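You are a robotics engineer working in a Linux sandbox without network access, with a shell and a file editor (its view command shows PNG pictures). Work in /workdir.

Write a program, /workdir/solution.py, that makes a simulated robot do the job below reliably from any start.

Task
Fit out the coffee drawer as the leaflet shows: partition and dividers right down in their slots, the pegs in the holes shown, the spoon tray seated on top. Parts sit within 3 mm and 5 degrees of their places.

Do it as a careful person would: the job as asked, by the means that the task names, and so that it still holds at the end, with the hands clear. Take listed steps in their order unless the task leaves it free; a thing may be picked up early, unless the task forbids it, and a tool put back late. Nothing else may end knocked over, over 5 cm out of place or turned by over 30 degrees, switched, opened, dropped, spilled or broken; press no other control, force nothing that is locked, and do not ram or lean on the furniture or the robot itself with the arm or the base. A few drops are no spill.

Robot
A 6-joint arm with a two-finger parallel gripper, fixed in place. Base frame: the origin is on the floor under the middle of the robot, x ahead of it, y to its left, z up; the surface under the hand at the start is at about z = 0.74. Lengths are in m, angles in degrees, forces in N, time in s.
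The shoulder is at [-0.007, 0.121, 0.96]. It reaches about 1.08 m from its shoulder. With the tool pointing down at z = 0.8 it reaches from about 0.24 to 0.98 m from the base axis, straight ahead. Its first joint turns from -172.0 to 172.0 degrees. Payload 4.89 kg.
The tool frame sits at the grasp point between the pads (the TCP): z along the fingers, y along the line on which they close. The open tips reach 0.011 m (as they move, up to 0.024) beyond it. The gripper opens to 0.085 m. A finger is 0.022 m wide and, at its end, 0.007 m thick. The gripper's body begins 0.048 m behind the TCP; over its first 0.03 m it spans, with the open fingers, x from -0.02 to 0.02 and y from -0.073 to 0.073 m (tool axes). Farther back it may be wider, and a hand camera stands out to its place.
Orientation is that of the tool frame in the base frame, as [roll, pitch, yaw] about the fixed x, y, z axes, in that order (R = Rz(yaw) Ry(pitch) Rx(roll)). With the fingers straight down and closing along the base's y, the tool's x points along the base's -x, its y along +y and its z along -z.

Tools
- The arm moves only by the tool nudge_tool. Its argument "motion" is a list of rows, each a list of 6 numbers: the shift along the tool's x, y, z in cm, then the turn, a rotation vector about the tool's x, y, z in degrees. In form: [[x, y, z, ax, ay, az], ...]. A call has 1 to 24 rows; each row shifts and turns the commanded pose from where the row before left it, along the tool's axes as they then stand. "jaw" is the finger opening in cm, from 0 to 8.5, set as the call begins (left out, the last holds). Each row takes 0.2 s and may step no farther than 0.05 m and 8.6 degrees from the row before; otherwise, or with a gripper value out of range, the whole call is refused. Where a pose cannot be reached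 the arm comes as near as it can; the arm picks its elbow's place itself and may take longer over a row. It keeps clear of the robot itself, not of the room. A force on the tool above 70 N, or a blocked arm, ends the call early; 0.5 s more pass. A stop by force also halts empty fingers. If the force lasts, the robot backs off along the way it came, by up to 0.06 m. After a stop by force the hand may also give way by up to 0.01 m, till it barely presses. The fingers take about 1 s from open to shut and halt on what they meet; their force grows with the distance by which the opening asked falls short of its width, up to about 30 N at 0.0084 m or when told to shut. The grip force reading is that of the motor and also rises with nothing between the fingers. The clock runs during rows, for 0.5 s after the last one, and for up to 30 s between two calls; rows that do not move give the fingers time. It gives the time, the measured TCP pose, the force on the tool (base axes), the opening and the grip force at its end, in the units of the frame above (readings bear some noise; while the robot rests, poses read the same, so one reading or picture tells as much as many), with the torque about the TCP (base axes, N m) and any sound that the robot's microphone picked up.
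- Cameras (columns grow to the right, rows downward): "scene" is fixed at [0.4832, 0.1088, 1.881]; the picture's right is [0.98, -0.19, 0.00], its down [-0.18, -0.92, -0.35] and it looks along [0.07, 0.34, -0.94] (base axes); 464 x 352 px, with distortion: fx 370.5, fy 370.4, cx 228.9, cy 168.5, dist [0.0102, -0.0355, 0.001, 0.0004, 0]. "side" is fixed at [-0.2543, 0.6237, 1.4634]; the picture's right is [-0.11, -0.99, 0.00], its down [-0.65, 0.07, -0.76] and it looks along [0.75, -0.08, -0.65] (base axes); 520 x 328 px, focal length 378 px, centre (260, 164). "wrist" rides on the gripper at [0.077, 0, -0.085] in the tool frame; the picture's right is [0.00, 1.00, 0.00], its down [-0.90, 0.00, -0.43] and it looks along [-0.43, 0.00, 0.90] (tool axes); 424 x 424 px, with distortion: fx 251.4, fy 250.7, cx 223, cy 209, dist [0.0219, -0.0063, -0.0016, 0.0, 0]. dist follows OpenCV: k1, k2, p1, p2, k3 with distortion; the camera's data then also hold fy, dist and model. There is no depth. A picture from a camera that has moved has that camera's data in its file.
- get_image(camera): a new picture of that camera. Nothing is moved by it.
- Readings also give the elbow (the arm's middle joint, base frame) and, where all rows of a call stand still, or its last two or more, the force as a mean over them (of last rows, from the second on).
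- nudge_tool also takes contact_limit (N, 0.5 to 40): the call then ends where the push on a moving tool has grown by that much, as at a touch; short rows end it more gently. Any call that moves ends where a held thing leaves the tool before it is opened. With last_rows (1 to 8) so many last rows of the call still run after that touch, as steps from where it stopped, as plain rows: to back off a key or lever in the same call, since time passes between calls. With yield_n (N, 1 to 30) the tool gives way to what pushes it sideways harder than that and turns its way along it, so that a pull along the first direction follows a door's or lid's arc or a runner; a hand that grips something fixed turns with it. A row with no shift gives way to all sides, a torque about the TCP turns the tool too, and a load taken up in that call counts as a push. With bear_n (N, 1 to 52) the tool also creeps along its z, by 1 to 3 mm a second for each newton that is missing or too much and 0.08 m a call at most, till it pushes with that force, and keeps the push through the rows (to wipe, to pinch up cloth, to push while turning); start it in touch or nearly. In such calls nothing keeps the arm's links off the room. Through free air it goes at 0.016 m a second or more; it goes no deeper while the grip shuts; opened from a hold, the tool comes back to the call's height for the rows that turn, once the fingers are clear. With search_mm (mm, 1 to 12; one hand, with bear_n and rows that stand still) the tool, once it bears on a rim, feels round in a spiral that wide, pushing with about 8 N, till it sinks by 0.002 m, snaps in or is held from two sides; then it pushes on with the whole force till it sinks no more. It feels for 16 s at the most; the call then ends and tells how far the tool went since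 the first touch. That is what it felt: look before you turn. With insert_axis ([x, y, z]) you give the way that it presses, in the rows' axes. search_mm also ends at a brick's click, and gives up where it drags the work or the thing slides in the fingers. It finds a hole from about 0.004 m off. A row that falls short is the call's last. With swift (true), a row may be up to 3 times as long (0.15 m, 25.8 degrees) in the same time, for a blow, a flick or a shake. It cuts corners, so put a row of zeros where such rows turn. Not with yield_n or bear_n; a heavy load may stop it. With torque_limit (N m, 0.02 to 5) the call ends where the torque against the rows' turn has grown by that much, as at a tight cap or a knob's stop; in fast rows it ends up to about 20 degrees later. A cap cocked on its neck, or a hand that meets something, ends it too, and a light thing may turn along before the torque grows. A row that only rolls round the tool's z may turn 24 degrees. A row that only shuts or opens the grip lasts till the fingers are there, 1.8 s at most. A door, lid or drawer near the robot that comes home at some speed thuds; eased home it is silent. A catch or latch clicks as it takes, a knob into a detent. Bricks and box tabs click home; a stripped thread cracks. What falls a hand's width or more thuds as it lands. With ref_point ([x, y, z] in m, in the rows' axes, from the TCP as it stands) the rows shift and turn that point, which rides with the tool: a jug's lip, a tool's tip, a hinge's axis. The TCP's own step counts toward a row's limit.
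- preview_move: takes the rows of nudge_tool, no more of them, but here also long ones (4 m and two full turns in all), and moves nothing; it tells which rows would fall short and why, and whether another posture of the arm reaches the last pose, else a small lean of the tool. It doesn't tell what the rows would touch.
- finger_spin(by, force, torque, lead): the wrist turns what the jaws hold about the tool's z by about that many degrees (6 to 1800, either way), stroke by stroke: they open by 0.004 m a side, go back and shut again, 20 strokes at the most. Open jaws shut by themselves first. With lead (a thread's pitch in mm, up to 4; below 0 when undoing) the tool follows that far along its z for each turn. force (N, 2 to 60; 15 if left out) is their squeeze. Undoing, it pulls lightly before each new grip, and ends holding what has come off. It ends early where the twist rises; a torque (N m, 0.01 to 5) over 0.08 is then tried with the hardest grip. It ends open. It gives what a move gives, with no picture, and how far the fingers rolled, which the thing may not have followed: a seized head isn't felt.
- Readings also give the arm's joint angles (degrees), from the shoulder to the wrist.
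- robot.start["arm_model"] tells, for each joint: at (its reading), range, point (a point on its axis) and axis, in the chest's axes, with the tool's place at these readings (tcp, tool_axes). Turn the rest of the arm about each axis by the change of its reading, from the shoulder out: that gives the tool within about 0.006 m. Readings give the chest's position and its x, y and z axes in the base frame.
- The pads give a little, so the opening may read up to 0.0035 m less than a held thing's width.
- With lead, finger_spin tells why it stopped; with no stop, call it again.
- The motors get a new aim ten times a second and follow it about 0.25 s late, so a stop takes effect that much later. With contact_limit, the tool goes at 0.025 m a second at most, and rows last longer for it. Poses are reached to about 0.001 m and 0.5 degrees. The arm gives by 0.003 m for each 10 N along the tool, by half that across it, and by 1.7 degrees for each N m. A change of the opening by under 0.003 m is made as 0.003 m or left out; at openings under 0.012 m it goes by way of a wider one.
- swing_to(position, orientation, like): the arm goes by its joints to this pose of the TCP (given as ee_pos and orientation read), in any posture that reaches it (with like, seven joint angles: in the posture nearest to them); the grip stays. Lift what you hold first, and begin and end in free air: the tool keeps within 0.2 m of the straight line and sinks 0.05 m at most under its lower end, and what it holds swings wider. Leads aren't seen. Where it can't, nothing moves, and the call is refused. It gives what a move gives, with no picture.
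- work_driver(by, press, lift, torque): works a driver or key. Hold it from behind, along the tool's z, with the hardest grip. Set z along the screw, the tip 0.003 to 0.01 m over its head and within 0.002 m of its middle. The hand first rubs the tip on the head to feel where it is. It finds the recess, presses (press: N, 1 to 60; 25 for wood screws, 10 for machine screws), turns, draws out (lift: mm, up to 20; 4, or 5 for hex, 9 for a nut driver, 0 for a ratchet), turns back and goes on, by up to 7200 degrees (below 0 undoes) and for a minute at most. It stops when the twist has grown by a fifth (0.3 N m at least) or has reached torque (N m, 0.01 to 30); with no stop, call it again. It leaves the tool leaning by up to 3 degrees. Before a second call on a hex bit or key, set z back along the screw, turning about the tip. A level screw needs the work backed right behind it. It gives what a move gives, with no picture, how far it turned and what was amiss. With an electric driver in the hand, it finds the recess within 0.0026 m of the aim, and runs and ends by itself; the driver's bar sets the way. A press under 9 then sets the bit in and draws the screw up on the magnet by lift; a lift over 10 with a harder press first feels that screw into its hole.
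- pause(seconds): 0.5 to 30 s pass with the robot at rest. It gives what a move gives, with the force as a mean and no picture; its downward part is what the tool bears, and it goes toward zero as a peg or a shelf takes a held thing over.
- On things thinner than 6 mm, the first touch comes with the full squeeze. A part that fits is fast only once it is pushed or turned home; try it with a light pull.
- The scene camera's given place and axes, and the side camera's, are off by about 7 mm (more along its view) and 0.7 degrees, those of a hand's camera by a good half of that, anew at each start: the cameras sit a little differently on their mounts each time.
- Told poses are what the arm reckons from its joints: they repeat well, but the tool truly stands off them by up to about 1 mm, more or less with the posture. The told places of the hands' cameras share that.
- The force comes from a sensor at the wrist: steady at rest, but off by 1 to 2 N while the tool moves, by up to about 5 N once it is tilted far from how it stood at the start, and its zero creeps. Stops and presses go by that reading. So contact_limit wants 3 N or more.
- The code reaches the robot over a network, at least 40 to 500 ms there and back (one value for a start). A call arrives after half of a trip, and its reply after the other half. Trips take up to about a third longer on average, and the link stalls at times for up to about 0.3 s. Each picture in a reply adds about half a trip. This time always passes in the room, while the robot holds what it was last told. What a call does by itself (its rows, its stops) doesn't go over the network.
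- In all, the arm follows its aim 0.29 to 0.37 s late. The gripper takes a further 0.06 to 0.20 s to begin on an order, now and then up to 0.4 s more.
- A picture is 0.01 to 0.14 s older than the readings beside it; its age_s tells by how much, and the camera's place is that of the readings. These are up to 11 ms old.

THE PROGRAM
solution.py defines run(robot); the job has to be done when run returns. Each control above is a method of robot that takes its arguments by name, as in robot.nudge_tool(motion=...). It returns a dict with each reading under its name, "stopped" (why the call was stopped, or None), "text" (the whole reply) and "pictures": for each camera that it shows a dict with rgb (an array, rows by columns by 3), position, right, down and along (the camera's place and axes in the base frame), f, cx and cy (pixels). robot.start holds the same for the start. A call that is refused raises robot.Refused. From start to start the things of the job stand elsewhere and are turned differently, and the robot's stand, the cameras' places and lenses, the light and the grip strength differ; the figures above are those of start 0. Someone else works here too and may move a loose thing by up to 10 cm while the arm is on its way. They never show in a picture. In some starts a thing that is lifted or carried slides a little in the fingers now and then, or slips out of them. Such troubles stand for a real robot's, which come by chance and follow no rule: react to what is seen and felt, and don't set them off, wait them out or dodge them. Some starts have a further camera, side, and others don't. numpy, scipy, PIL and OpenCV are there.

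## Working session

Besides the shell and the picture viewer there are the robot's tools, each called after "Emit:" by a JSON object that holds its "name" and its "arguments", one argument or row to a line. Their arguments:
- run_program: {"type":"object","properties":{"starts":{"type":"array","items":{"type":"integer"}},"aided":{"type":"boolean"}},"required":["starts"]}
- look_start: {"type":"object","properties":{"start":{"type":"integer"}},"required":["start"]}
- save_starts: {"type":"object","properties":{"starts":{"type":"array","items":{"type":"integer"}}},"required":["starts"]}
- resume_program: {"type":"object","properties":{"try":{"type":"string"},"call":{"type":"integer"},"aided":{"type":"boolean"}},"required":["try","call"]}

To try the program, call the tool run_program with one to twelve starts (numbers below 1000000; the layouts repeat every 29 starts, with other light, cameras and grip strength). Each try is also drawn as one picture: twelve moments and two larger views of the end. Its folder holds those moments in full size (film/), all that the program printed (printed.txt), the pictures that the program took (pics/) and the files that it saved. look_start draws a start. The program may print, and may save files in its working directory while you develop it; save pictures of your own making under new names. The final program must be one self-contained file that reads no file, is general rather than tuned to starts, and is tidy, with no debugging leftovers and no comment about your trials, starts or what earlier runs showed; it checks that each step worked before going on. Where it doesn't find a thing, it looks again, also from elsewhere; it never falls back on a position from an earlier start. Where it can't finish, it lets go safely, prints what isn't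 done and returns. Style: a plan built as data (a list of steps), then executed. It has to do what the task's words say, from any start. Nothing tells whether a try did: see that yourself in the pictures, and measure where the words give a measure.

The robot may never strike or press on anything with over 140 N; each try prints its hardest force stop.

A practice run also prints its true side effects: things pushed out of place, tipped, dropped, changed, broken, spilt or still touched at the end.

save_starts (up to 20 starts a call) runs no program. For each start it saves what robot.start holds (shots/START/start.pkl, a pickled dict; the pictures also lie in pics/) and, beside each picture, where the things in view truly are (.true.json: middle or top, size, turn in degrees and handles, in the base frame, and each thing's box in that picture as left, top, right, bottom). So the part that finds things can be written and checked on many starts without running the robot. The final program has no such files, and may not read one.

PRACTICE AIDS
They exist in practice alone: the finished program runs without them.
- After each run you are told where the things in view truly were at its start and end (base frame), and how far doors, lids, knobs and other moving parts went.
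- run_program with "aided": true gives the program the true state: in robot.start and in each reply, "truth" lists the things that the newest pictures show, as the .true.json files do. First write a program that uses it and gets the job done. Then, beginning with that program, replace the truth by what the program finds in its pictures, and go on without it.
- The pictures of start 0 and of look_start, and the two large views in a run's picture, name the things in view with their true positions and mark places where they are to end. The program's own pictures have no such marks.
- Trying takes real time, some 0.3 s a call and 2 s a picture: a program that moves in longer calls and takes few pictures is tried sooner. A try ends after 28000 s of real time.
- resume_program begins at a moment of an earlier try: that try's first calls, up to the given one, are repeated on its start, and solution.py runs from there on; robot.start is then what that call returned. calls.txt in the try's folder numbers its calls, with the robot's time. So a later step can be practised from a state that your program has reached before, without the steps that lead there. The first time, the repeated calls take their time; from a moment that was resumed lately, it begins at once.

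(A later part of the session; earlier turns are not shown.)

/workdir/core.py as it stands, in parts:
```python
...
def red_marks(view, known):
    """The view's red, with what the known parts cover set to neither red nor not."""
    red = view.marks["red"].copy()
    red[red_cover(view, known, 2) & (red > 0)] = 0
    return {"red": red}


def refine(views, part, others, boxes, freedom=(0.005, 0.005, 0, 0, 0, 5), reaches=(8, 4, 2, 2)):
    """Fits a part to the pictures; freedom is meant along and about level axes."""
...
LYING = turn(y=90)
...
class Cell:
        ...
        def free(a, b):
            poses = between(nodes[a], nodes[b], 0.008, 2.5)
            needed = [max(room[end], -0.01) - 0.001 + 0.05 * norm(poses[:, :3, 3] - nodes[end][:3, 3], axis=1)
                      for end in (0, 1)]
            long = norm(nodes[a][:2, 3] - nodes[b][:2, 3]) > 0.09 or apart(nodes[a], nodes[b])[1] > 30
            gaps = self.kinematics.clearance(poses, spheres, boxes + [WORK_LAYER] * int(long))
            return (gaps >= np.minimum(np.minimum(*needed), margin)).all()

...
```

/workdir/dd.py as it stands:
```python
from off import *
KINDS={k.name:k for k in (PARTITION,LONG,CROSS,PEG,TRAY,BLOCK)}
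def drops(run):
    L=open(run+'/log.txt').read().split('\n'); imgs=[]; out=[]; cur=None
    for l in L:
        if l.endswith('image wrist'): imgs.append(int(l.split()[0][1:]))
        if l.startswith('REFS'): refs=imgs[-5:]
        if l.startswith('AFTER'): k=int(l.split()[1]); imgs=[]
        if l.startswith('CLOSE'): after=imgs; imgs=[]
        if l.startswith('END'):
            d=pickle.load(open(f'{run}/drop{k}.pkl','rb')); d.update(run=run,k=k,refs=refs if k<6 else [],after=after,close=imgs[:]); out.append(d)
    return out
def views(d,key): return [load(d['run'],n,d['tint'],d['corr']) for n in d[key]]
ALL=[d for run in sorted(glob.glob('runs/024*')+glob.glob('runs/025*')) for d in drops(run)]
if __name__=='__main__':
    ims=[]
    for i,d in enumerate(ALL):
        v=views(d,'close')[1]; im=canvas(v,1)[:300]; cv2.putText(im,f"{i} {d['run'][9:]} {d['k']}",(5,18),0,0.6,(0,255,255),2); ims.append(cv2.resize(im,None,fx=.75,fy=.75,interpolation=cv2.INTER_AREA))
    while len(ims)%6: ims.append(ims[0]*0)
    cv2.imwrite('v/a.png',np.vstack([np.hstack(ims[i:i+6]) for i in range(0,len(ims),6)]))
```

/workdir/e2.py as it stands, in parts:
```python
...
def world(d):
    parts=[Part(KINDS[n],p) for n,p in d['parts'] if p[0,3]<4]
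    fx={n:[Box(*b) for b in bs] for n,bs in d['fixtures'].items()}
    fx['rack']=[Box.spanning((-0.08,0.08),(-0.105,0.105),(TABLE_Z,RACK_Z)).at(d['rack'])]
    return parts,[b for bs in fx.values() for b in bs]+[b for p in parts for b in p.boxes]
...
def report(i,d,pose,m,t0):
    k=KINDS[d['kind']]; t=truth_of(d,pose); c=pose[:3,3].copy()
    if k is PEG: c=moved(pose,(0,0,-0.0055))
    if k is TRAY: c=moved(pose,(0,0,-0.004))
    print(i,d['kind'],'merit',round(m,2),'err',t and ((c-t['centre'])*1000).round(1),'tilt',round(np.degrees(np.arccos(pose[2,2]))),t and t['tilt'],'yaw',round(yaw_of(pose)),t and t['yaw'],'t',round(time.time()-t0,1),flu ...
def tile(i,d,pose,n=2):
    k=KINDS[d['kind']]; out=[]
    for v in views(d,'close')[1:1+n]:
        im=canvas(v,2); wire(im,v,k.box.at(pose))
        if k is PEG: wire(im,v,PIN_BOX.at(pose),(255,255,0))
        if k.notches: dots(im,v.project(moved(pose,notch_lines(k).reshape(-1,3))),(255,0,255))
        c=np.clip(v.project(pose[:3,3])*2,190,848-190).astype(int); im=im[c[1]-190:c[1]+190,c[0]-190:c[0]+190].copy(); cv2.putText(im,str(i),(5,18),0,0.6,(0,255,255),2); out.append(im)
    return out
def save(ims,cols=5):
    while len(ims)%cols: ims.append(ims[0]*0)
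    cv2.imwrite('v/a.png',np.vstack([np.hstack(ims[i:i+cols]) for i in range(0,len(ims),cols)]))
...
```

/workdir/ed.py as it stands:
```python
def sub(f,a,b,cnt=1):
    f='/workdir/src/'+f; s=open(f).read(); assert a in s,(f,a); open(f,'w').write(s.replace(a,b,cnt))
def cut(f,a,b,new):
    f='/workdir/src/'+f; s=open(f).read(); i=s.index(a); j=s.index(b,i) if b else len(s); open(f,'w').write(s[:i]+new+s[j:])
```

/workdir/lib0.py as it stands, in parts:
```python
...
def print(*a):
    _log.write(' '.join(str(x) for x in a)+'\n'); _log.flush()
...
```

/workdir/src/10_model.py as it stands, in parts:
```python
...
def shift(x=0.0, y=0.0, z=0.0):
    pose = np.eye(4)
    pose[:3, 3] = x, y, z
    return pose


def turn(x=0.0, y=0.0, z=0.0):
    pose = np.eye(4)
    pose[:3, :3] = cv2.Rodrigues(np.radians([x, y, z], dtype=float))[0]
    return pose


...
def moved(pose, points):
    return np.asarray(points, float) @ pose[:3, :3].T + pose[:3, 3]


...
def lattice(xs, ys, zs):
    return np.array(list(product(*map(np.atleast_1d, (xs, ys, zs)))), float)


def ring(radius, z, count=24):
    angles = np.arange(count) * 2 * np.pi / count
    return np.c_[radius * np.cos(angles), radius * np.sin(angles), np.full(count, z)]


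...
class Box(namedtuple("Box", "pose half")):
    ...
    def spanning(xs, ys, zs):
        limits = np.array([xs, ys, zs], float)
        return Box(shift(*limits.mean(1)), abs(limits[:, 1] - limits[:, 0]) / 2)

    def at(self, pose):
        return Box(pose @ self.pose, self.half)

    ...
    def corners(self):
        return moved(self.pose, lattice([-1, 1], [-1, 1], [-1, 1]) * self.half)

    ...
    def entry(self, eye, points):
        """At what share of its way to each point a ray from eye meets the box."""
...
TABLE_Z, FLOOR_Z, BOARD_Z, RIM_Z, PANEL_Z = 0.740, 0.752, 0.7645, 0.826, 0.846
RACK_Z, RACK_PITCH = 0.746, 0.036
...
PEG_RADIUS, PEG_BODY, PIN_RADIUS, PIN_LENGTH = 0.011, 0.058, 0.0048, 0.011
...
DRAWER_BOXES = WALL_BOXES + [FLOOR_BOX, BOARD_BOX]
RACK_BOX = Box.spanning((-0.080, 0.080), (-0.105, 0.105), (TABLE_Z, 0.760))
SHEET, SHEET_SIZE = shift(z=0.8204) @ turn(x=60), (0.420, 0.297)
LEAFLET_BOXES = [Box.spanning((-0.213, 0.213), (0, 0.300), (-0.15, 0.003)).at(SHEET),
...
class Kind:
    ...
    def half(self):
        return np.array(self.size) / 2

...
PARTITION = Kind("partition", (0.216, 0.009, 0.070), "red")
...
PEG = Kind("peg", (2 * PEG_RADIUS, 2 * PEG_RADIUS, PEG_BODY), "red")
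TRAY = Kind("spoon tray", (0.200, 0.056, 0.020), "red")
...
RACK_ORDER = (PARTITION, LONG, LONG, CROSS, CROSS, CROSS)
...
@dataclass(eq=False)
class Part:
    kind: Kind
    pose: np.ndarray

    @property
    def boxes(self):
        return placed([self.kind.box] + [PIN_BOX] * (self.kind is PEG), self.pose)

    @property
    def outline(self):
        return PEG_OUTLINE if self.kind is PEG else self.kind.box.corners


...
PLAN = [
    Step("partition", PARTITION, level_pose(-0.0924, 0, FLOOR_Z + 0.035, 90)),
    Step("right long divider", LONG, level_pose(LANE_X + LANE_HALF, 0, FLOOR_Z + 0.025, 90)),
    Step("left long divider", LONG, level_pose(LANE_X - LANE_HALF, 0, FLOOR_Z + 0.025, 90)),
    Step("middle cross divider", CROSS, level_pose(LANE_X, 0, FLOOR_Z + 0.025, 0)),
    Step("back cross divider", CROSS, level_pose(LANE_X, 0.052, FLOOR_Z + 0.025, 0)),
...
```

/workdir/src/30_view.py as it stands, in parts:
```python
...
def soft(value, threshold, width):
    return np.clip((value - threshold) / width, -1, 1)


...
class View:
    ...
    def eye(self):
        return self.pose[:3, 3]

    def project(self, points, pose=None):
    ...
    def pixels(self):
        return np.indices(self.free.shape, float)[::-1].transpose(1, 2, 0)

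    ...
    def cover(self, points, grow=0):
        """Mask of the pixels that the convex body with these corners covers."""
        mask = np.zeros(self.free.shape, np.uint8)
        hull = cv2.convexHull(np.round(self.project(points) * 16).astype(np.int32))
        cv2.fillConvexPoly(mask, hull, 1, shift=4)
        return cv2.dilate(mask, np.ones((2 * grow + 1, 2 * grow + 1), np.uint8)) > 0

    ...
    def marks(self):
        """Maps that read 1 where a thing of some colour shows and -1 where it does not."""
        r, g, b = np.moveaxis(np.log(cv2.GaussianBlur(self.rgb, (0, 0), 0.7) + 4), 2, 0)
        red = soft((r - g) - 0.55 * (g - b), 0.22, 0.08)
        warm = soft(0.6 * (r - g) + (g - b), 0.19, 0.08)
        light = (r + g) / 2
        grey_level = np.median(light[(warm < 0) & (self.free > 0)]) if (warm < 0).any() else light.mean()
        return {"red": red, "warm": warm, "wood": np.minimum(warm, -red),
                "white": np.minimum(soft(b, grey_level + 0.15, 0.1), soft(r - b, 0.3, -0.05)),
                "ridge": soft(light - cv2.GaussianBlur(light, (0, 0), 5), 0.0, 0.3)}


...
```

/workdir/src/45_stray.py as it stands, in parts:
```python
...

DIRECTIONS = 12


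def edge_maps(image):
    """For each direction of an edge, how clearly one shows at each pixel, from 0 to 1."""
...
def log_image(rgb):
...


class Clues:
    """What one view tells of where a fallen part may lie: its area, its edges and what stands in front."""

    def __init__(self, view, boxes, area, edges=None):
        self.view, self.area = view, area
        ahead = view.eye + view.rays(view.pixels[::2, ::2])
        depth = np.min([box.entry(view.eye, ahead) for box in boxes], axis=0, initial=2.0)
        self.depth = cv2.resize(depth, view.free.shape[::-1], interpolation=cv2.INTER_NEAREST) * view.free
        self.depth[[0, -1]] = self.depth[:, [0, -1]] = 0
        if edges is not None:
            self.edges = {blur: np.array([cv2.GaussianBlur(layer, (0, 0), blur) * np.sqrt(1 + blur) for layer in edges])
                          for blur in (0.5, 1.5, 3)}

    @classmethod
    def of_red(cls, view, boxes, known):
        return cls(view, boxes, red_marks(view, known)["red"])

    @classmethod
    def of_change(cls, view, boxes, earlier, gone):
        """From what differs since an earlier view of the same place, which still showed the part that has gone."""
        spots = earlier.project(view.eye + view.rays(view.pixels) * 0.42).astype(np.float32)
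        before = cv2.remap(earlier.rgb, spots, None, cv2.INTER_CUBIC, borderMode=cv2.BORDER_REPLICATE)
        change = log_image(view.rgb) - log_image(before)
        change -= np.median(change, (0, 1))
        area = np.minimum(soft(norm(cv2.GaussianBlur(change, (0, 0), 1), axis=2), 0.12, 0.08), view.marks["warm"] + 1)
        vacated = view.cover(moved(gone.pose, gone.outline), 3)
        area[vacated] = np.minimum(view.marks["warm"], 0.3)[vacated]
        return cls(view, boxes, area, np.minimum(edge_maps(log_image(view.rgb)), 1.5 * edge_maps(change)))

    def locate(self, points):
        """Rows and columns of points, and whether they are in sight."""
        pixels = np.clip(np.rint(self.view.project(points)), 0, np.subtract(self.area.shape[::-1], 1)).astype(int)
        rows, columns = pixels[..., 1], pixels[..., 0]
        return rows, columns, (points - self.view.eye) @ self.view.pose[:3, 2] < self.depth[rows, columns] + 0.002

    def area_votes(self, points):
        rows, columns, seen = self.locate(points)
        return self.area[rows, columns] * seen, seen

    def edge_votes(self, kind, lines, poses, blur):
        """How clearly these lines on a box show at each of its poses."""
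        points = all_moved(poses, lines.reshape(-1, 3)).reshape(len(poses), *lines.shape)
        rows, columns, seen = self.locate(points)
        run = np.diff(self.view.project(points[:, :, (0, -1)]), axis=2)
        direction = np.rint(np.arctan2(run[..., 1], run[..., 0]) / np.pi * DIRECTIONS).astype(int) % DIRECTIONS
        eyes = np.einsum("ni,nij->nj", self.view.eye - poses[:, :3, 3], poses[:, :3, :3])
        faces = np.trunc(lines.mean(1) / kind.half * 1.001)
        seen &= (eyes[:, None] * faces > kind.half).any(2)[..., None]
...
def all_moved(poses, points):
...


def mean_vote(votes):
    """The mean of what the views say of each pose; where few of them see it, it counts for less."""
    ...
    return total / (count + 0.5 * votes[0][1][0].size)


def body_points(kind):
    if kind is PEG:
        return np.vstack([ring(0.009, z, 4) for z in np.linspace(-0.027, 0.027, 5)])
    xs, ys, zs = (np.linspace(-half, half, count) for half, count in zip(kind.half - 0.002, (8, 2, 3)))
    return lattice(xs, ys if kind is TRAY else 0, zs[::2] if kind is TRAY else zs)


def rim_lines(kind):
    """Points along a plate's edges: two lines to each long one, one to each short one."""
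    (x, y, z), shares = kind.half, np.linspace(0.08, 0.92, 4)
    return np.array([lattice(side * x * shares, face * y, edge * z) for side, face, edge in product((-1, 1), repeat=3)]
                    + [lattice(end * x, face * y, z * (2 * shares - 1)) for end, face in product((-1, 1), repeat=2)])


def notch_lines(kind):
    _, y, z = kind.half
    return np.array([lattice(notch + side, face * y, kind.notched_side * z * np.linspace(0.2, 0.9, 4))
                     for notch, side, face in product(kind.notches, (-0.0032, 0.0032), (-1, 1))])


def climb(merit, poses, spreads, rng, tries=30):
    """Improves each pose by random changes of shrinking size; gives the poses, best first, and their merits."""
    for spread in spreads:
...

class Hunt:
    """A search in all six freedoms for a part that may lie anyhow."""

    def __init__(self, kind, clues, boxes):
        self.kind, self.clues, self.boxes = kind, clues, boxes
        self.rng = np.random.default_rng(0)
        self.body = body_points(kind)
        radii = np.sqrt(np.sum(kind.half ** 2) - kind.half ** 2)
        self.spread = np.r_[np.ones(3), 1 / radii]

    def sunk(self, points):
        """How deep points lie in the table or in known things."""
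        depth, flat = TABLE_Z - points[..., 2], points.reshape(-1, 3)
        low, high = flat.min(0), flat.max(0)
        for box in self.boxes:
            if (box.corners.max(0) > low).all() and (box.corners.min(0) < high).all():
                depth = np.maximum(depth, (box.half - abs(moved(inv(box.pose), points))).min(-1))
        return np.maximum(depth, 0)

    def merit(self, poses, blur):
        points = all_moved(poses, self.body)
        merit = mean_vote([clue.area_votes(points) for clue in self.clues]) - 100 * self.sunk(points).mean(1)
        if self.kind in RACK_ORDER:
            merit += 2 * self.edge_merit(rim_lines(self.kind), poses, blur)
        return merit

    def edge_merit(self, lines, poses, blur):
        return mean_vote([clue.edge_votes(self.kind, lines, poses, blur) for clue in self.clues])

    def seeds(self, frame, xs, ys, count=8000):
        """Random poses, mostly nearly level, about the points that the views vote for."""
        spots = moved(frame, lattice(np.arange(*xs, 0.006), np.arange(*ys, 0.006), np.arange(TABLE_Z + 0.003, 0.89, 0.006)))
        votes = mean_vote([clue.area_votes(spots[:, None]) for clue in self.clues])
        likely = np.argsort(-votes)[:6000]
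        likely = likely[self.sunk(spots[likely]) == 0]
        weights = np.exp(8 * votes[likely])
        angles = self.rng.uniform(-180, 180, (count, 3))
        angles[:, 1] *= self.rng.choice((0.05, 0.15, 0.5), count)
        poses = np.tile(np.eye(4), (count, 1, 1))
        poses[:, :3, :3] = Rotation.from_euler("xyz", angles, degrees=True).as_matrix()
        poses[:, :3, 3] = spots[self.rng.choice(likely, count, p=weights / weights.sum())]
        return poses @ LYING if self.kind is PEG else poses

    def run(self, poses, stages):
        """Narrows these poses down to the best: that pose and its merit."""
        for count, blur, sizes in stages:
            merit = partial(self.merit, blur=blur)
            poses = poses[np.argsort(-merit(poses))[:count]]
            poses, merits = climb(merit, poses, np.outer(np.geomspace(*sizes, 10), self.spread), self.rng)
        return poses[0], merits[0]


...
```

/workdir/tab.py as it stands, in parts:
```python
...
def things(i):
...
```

View /workdir/v/a.png

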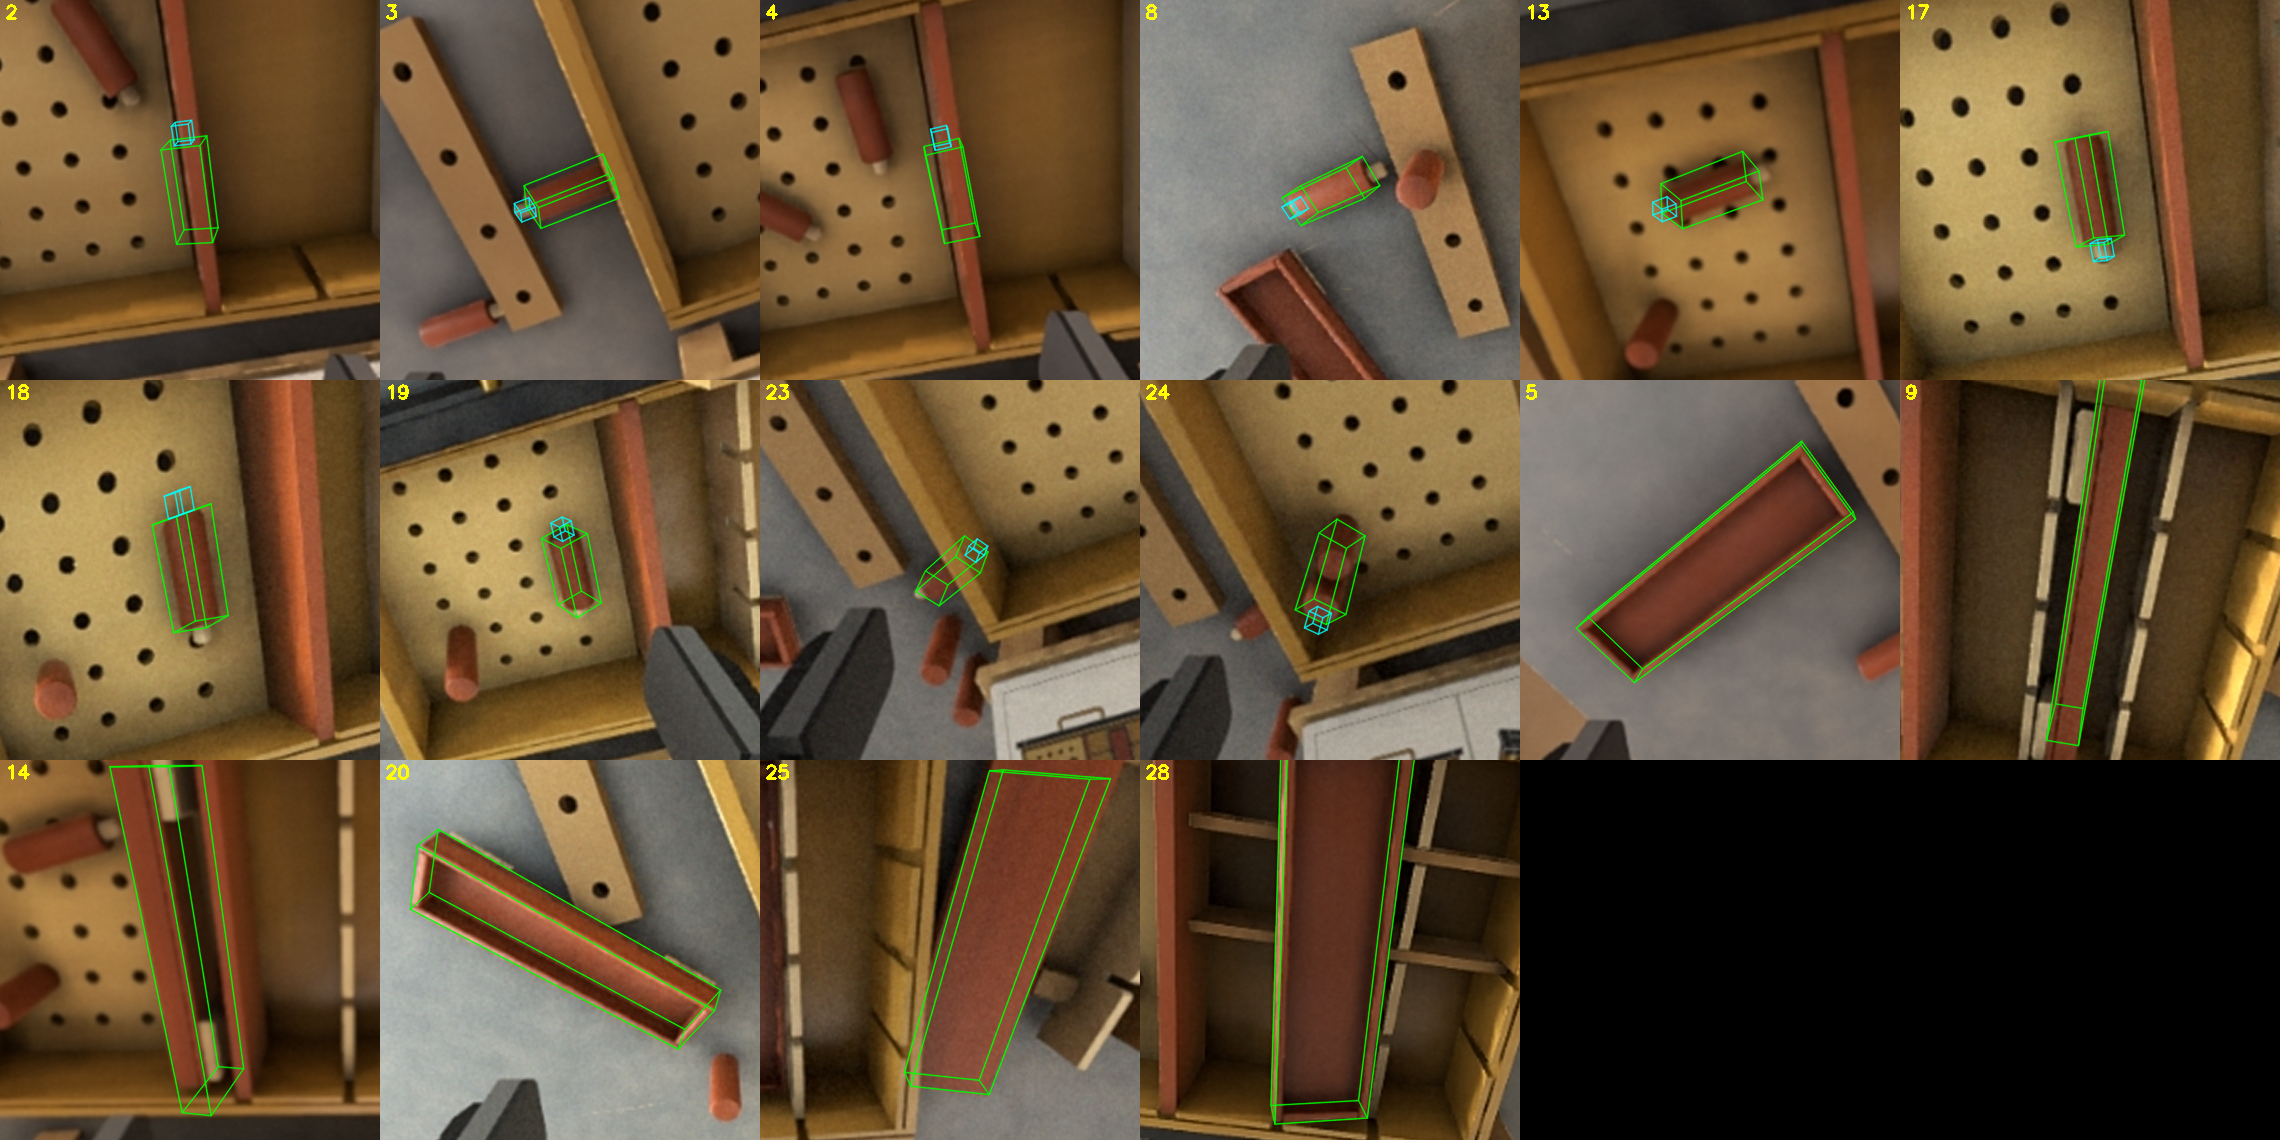

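```bash
cd /workdir && python3 -c "
from dd import *
for i in (2,4,17): print(i,[(n,(inv(ALL[i]['drawer'])@p)[:3,3].round(3).tolist()) for n,p in ALL[i]['parts'] if n=='partition'])
"; grep -E "verify|NOT|DROP|REFS" runs/024_start1/log.txt | head
```

```text
2 []
4 []
17 [('partition', [-0.092, -0.0, 0.787])]
REFS partition
DROP
REFS right long divider
DROP
REFS left long divider
DROP
DROP
DROP
DROP
DROP
```

```bash
cd /workdir && cp -r src src_v4 && cat > /tmp/p.py <<'E'
from ed import *
sub('10_model.py','''RACK_BOX = Box.spanning((-0.080, 0.080), (-0.105, 0.105), (TABLE_Z, 0.760))
''','''RACK_BASE = Box.spanning((-0.080, 0.080), (-0.105, 0.105), (TABLE_Z, RACK_Z))
RACK_RAILS = [Box.spanning((side * 0.058, side * 0.080), (-0.105, 0.105), (TABLE_Z, 0.760)) for side in (-1, 1)]
''')
sub('10_model.py','''class Part:
    kind: Kind
    pose: np.ndarray
''','''class Part:
    """A part that is astray does not stand in one of the ways in which parts are laid out."""
    kind: Kind
    pose: np.ndarray
    astray: bool = False
''')
cut('45_stray.py','class Clues:','    def locate(self','''class Clues:
    """What one view tells of where a fallen part may lie: its area, its edges and what stands in front."""

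    def __init__(self, view, boxes):
        self.view, self.area, self.edges = view, None, None
        ahead = view.eye + view.rays(view.pixels[::2, ::2])
        depth = np.min([box.entry(view.eye, ahead) for box in boxes], axis=0, initial=FAR)
        self.depth = cv2.resize(depth, view.free.shape[::-1], interpolation=cv2.INTER_NEAREST) * view.free
        self.depth[[0, -1]] = self.depth[:, [0, -1]] = 0

    def use_edges(self, layers):
        self.edges = {blur: np.array([cv2.GaussianBlur(layer, (0, 0), blur) * np.sqrt(1 + blur) for layer in layers])
                      for _, blur, _ in HUNT}

    def by_colour(self, kind, known):
        """Goes by the part's colour, where no known thing accounts for it."""
        if kind.colour == "red":
            self.area = red_marks(self.view, known)["red"]
        else:
            self.area = np.minimum(self.view.marks["wood"], np.where(self.depth < FAR, 0.3, 1))
        if kind in RACK_ORDER:
            self.use_edges(edge_maps(log_image(self.view.rgb)))
        return self

    def by_change(self, earlier, gone):
        """Goes by what differs from an earlier view of the same place, which showed the parts that have gone."""
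        view = self.view
        spots = earlier.project(view.eye + view.rays(view.pixels) * 0.42).astype(np.float32)
        before = cv2.remap(earlier.rgb, spots, None, cv2.INTER_CUBIC, borderMode=cv2.BORDER_REPLICATE)
        change = log_image(view.rgb) - log_image(before)
        change -= np.median(change, (0, 1))
        amount, warm = norm(cv2.GaussianBlur(change, (0, 0), 1), axis=2), view.marks["warm"]
        self.area = np.minimum(soft(amount, 0.12, 0.08), warm + 1)
        for part in gone:
            vacated = view.cover(moved(part.pose, part.outline), 3)
            self.area[vacated] = np.minimum(warm[vacated], 0.3)
        self.use_edges(np.minimum(edge_maps(log_image(view.rgb)), 1.5 * edge_maps(change)))
        return self

''')
sub('45_stray.py','DIRECTIONS = 12\n','''DIRECTIONS, FAR = 12, 2.0

# The rounds of a hunt: how many poses are kept, the blur of the edges, and the range of step sizes.
HUNT = ((80, 3, (0.012, 0.004)), (40, 1.5, (0.006, 0.002)), (12, 0.5, (0.003, 0.0006)))
''')
cut('45_stray.py','def body_points(kind):','def rim_lines','''def body_points(kind):
    if kind is PEG:
        return np.vstack([moved(turn(z=30 * k), ring(0.0095, z, 6)) for k, z in enumerate(np.linspace(-0.0275, 0.0275, 6))])
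    xs, ys, zs = (np.linspace(-half, half, count) for half, count in zip(kind.half - 0.002, (8, 3, 3)))
    return lattice(xs, ys, zs[::2]) if kind is TRAY else lattice(xs, 0, zs)


def solid_points(kind):
    """The body's points, and more of them near its ends so that it cannot be taken to pierce a wall."""
    body = body_points(kind)
    ends = body[abs(body[:, 0]) > kind.half[0] - 0.003]
    return body if kind is PEG else np.vstack([body, ends * (0.94, 1, 1), ends * (0.88, 1, 1)])


def pale_points(kind):
    """Points on a peg's pin or under a tray's feet."""
    if kind is PEG:
        return np.vstack([ring(0.002, -PEG_BODY / 2 - depth, 4) for depth in (0.005, 0.008)])
    return lattice((-0.088, -0.076, -0.064, 0.064, 0.076, 0.088), (-0.021, 0, 0.021), -kind.half[2] - 0.005)


''')
cut('45_stray.py','class Hunt:',None,'''class Hunt:
    """A search in all six freedoms for a part that may lie anyhow."""

    def __init__(self, kind, clues, boxes):
        self.kind, self.clues, self.boxes = kind, clues, boxes
        self.body, self.solid = body_points(kind), solid_points(kind)
        self.rng = np.random.default_rng(0)

    def sunk(self, points):
        """How deep points lie in the table or in known things."""
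        depth, flat = TABLE_Z - points[..., 2], points.reshape(-1, 3)
        low, high = flat.min(0), flat.max(0)
        for box in self.boxes:
            if (box.corners.max(0) > low).all() and (box.corners.min(0) < high).all():
                depth = np.maximum(depth, (box.half - abs(moved(inv(box.pose), points))).min(-1))
        return np.maximum(depth, 0)

    def shown(self, poses, eye):
        """How large the part looks from a point, next to its largest face."""
        rays = np.einsum("ni,nij->nj", eye - poses[:, :3, 3], poses[:, :3, :3])
        faces = abs(rays) / norm(rays, axis=1, keepdims=True) * self.kind.half.min() / self.kind.half
        return norm(faces[:, :2], axis=1) + 0.8 * faces[:, 2] if self.kind is PEG else faces.sum(1)

    def edge_merit(self, lines, poses, blur=0.5):
        return mean_vote([clue.edge_votes(self.kind, lines, poses, blur) for clue in self.clues])

    def merit(self, poses, blur=0.5):
        """About 1 where the views show all of the part."""
        votes = [clue.area_votes(all_moved(poses, self.body)) for clue in self.clues]
        if self.kind in RACK_ORDER:
            merit = mean_vote(votes) / 2 + self.edge_merit(rim_lines(self.kind), poses, blur)
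        else:
            merit = np.mean([np.minimum(vote, 1.5 * vote).mean(1) * self.shown(poses, clue.view.eye)
                             for clue, (vote, _) in zip(self.clues, votes)], axis=0)
        return merit - 80 * self.sunk(all_moved(poses, self.solid)).mean(1)

    def seeds(self, frame, xs, ys, count=8000):
        """Random poses, mostly nearly level, about the points that the views vote for."""
        spots = moved(frame, lattice(np.arange(*xs, 0.006), np.arange(*ys, 0.006), np.arange(TABLE_Z + 0.003, 0.89, 0.006)))
        votes = mean_vote([clue.area_votes(spots[:, None]) for clue in self.clues])
        likely = np.argsort(-votes)[:6000]
        likely = likely[self.sunk(spots[likely]) == 0]
        weights = np.exp(8 * votes[likely])
        angles = self.rng.uniform(-180, 180, (count, 3))
        angles[:, 1] *= self.rng.choice((0.05, 0.15, 0.5), count)
        poses = np.tile(np.eye(4), (count, 1, 1))
        poses[:, :3, :3] = Rotation.from_euler("xyz", angles, degrees=True).as_matrix()
        poses[:, :3, 3] = spots[self.rng.choice(likely, count, p=weights / weights.sum())]
        return poses @ LYING if self.kind is PEG else poses

    def run(self, poses):
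        """Narrows these poses down to the best, turned the right way round: that pose and its merit."""
        spread = np.r_[np.ones(3), 1 / np.sqrt(np.sum(self.kind.half ** 2) - self.kind.half ** 2)]
        for count, blur, sizes in HUNT:
            merit = partial(self.merit, blur=blur)
            poses = poses[np.argsort(-merit(poses))[:count]]
            poses, merits = climb(merit, poses, np.outer(np.geomspace(*sizes, 10), spread), self.rng)
        return max((poses[0], poses[0] @ turn(x=180)), key=self.signs), merits[0]

    def signs(self, pose):
        """How well the notches, the pin or the feet show where they would be."""
        if self.kind in RACK_ORDER:
            return 0.02 * pose[2, 2] + (self.edge_merit(notch_lines(self.kind), pose[None])[0] if self.kind.notches else 0)
        points, votes = moved(pose, pale_points(self.kind)), []
        for clue in self.clues:
            rows, columns, seen = clue.locate(points)
            seen &= self.kind.box.at(pose).entry(clue.view.eye, points) > 1
            votes.append(((clue.view.marks["pale"][rows, columns] * seen)[None], seen[None]))
        return mean_vote(votes)[0]
''')
sub('30_view.py','''                "ridge": soft(light''','''                "pale": np.minimum(soft(b - cv2.GaussianBlur(b, (0, 0), 6), 0.0, 0.4), 2 * warm + 1) - (red > 0),
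                "ridge": soft(light''')
E
python3 /tmp/p.py && python3 build.py && cat > e3.py <<'E'
from e2 import *
ims=[]
for i in map(int,sys.argv[1:]):
    d=ALL[i]; k=KINDS[d['kind']]; parts,boxes=world(d); t0=time.time()
    if i in (2,3,4,5): parts.append(Part(PARTITION,d['drawer']@PLAN[0].place)); boxes+=parts[-1].boxes
    V=views(d,'close')
    if d['refs']:
        cl=[Clues(a,boxes).by_change(b,[Part(k,d['origin'])]) for a,b in zip(views(d,'after'),views(d,'refs'))]
        h=Hunt(k,cl,boxes); pose,m=h.run(h.seeds(d['drawer'],(-0.66,0.05),(-0.35,0.25)))
        report(i,d,pose,m,t0); print('   signs',round(h.signs(pose),2),round(h.signs(pose@turn(x=180)),2))
        h=Hunt(k,[Clues(a,boxes).by_colour(k,parts) for a in V],boxes); pose,m=h.run(np.array([pose]*20))
    else:
        h=Hunt(k,[Clues(a,boxes).by_colour(k,parts) for a in V],boxes)
        pose,m=h.run(h.seeds(shift(*d['last'][:2]),(-0.14,0.14),(-0.14,0.14)))
        fit=refine(V,Part(k,pose),parts,boxes,(0.003,0.003,0.003,5,5,5),(4,3,2,2)); pose=fit.pose
    report(i,d,pose,m,t0); print('   signs',round(h.signs(pose),2),round(h.signs(pose@turn(x=180)),2))
    ims+=tile(i,d,pose,1)
save(ims,6)
E
python3 e3.py 2 3 4 8 13 17 18 19 23 5 9 14 20 28
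```

```text
2 peg merit 0.71 err [-0.   1.8  1.2] tilt 91 90 yaw 165 -14.0 t 2.0
   signs 0.76 0.3
3 peg merit 0.74 err [-1.9  1.   2.1] tilt 91 90 yaw -129 -129.0 t 1.7
   signs 0.79 -0.41
4 peg merit 0.63 err [ 0.4  0.3 -0.4] tilt 90 90 yaw 9 -171.0 t 1.9
   signs 0.71 0.2
8 peg merit 0.79 err [-0.2  1.8  2.3] tilt 95 90 yaw 47 -134.0 t 1.7
   signs 0.77 -0.73
13 peg merit 0.58 err [  9.5 131.3  29.8] tilt 105 90 yaw 49 60.0 t 2.2
   signs -0.39 -1.13
17 peg merit 0.63 err [-0.9  1.4 -0.7] tilt 91 91 yaw 141 -39.0 t 2.2
   signs 0.8 0.17
18 peg merit 0.69 err [-0.2  1.2  0.1] tilt 92 91 yaw -39 -39.0 t 2.2
   signs 0.85 0.16
19 peg merit 0.67 err [-0.9  0.6  0.1] tilt 87 91 yaw -38 -39.0 t 2.2
   signs 0.53 0.08
23 peg merit 0.47 err [-2.8  0.2  6.5] tilt 69 90 yaw 6 25.0 t 2.1
   signs 0.0 -0.25
5 spoon tray merit 1.0 err [-0.1  0.4  0.9] tilt 0 0 yaw 145 -125.0 t 2.6
   signs 0.0 -1.2
9 spoon tray merit 0.39 err [-1.8  2.5 -1. ] tilt 88 90 yaw 44 35.0 t 4.5
   signs 0.68 -0.6
14 spoon tray merit 0.45 err [-5.2  4.9  4.6] tilt 110 90 yaw 50 61.0 t 4.2
   signs -0.16 -0.5
20 spoon tray merit 0.87 err [-0.6 -0.2  0.4] tilt 22 20 yaw -95 -5.0 t 2.8
   signs 0.0 -0.85
28 spoon tray merit 0.97 err [0.1 0.1 0.6] tilt 14 11 yaw -133 -43.0 t 4.4
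   signs 0.0 -0.82
```

View /workdir/v/a.png

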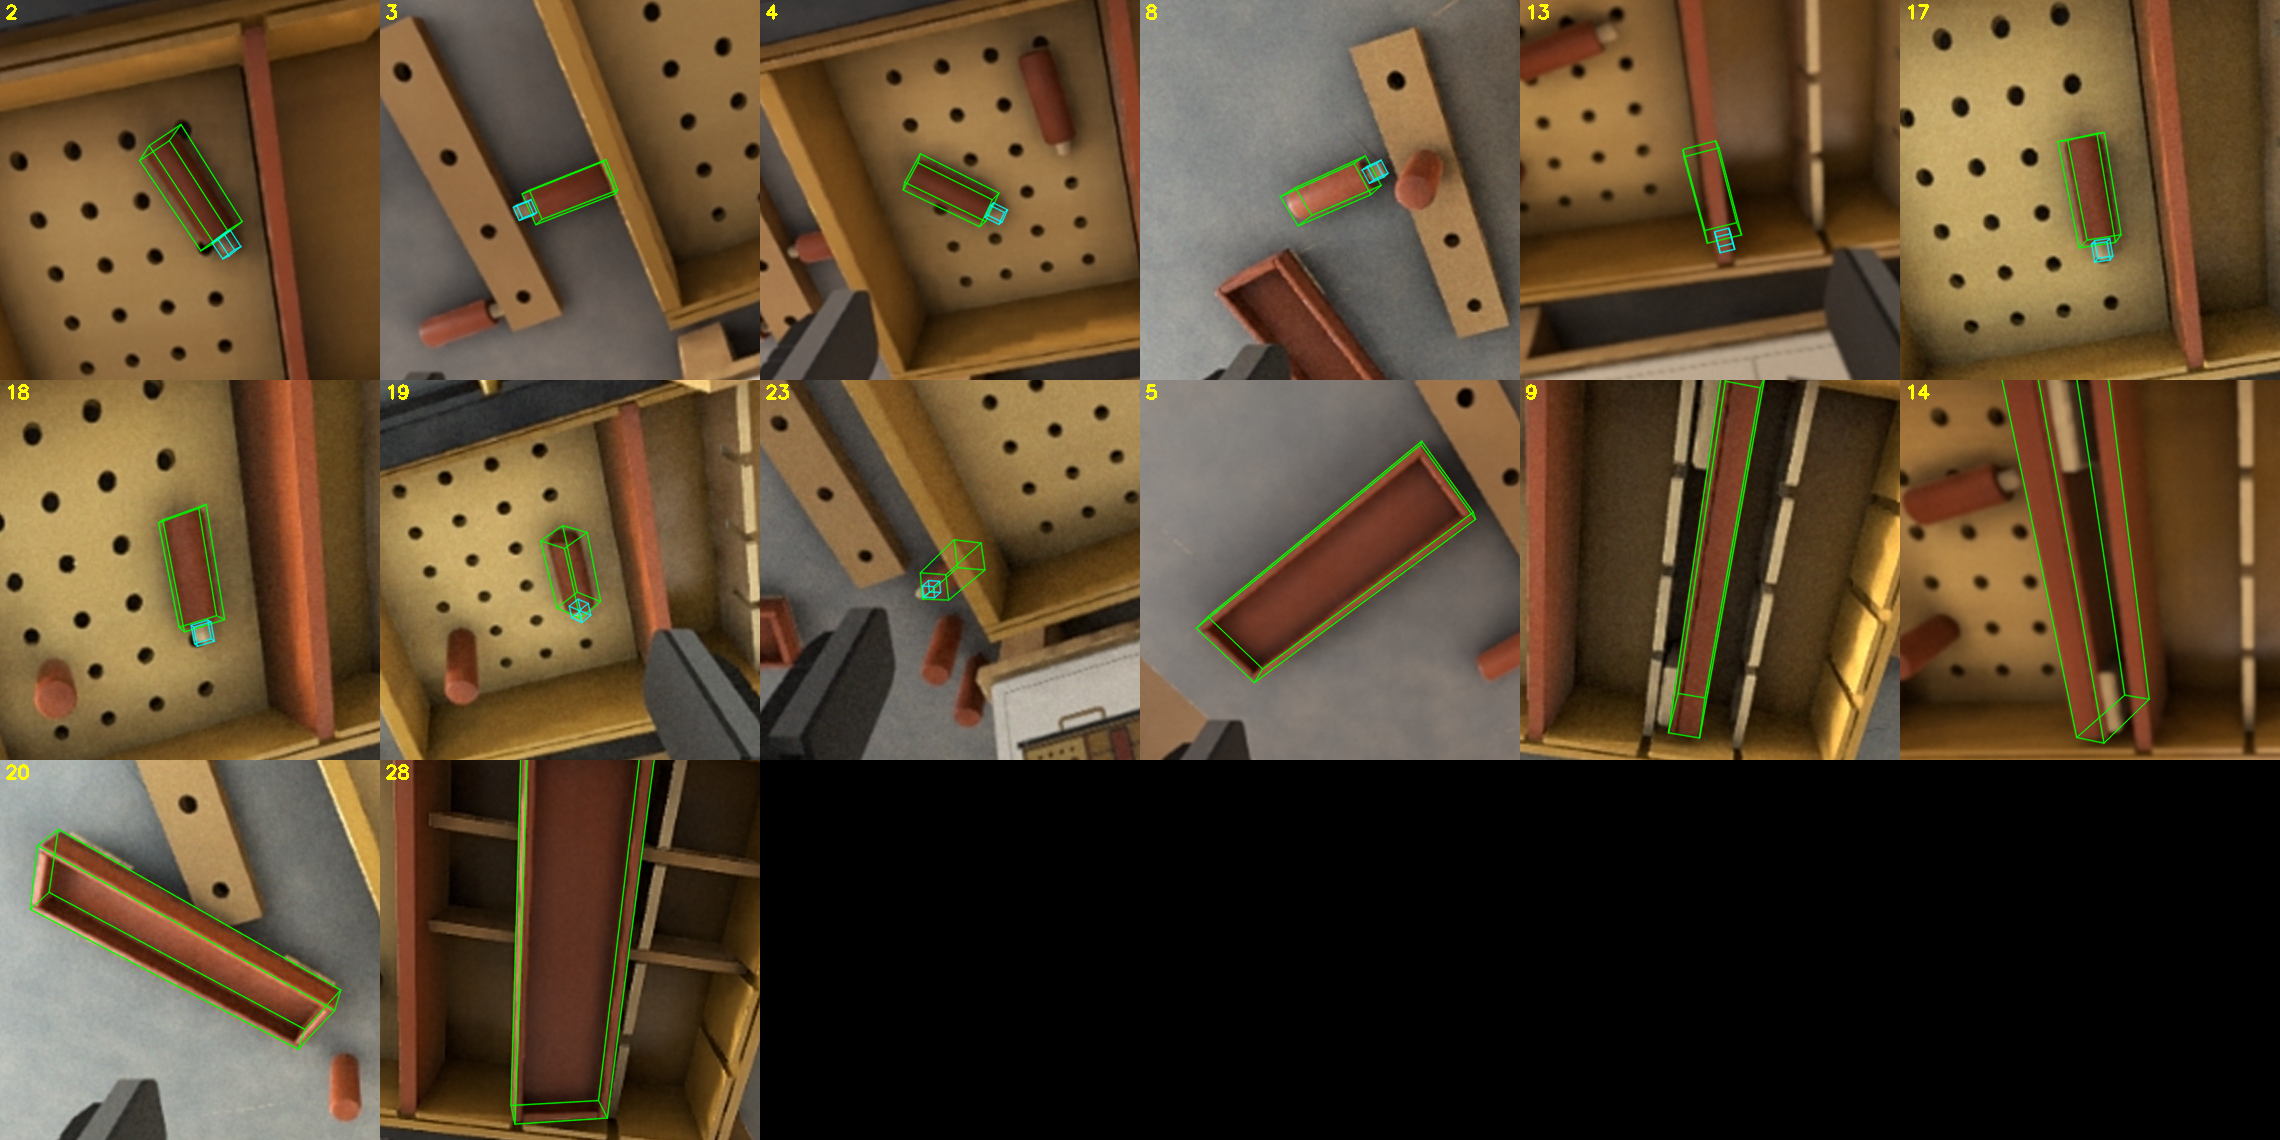

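```bash
cd /workdir && python3 e3.py 0 1 6 7 10 11 12 15 16 21 22 26 27
```

```text
0 long divider merit 0.83 err [-0.2  0.2  1. ] tilt 1 0 yaw 51 51.0 t 6.2
   signs 0.36 -0.09
0 long divider merit 0.65 err [-0.   0.6  0.8] tilt 0 0 yaw 51 51.0 t 7.7
   signs 0.29 0.0
1 long divider merit 0.89 err [ 0.  -0.9  0.5] tilt 89 90 yaw 51 51.0 t 6.5
   signs 0.27 -0.21
1 long divider merit 0.65 err [-0.  -0.4  1.1] tilt 90 90 yaw 51 51.0 t 8.2
   signs 0.3 -0.19
6 cross divider merit 0.64 err [-0.6  0.9 -0.3] tilt 0 0 yaw -136 44.0 t 6.5
   signs -0.04 -0.16
6 cross divider merit 0.62 err [-0.8  1.1  0.5] tilt 1 0 yaw -136 44.0 t 8.3
   signs 0.11 -0.09
7 cross divider merit 0.74 err [-1.   0.8 -0.5] tilt 89 90 yaw -152 27.0 t 6.6
   signs 0.35 -0.2
7 cross divider merit 0.65 err [-0.3  1.2  0.2] tilt 91 90 yaw -153 27.0 t 8.3
   signs 0.42 -0.18
10 partition merit 0.78 err [ 0.6 -0.3  0. ] tilt 0 0 yaw 50 50.0 t 7.0
   signs 0.02 -0.02
10 partition merit 0.65 err [ 0.2 -1.5 -0.4] tilt 1 0 yaw 50 50.0 t 9.0
   signs 0.02 -0.02
11 long divider merit 0.76 err [ 2.6 -1.4  0.5] tilt 5 0 yaw 49 50.0 t 6.7
   signs 0.1 -0.08
11 long divider merit 0.54 err [ 1.1 -0.7 -0.6] tilt 1 0 yaw 49 50.0 t 8.7
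   signs 0.18 0.03
12 long divider merit 0.79 err [0.1 0.2 1.4] tilt 5 5 yaw 49 50.0 t 6.1
   signs 0.17 -0.06
12 long divider merit 0.59 err [-0.7 -0.7  1.1] tilt 6 5 yaw 50 50.0 t 7.7
   signs 0.22 0.02
15 long divider merit 0.77 err [-0.8 -0.1  0.2] tilt 1 0 yaw 51 51.0 t 6.2
   signs 0.32 -0.1
15 long divider merit 0.43 err [-1.3  0.1  0.1] tilt 1 0 yaw 51 51.0 t 8.0
   signs 0.32 -0.17
16 cross divider merit 0.82 err [ 0.   0.1 -0.5] tilt 1 0 yaw 141 -39.0 t 6.0
   signs 0.34 -0.06
16 cross divider merit 0.54 err [-0.  -0.4 -0.8] tilt 0 0 yaw 141 -39.0 t 7.6
   signs 0.22 -0.17
21 partition merit 0.67 err [-0.9  1.3  0.8] tilt 65 64 yaw -7 -7.0 t 6.0
   signs 0.01 -0.01
21 partition merit 0.83 err [-0.4  0.6  1. ] tilt 64 64 yaw -7 -7.0 t 7.8
   signs 0.01 -0.01
22 long divider merit 0.85 err [0.7 1.1 1.1] tilt 0 0 yaw -172 8.0 t 5.8
   signs 0.09 -0.02
22 long divider merit 0.56 err [-0.2  1.4  0.4] tilt 1 0 yaw -172 8.0 t 7.4
   signs 0.31 0.03
26 cross divider merit 0.37 err [-0.6 -0.9  1.3] tilt 6 6 yaw 33 33.0 t 6.2
   signs -0.04 -0.21
26 cross divider merit 0.6 err [-1.5 -0.6  0.2] tilt 7 6 yaw 33 33.0 t 7.7
   signs 0.11 0.01
27 cross divider merit 0.87 err [ 5.4  0.5 -0.5] tilt 9 0 yaw -46 -46.0 t 6.3
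   signs 0.2 0.13
27 cross divider merit 0.57 err [ 5.6 -0.4 -1.7] tilt 7 0 yaw -46 -46.0 t 8.1
   signs 0.24 0.21
```

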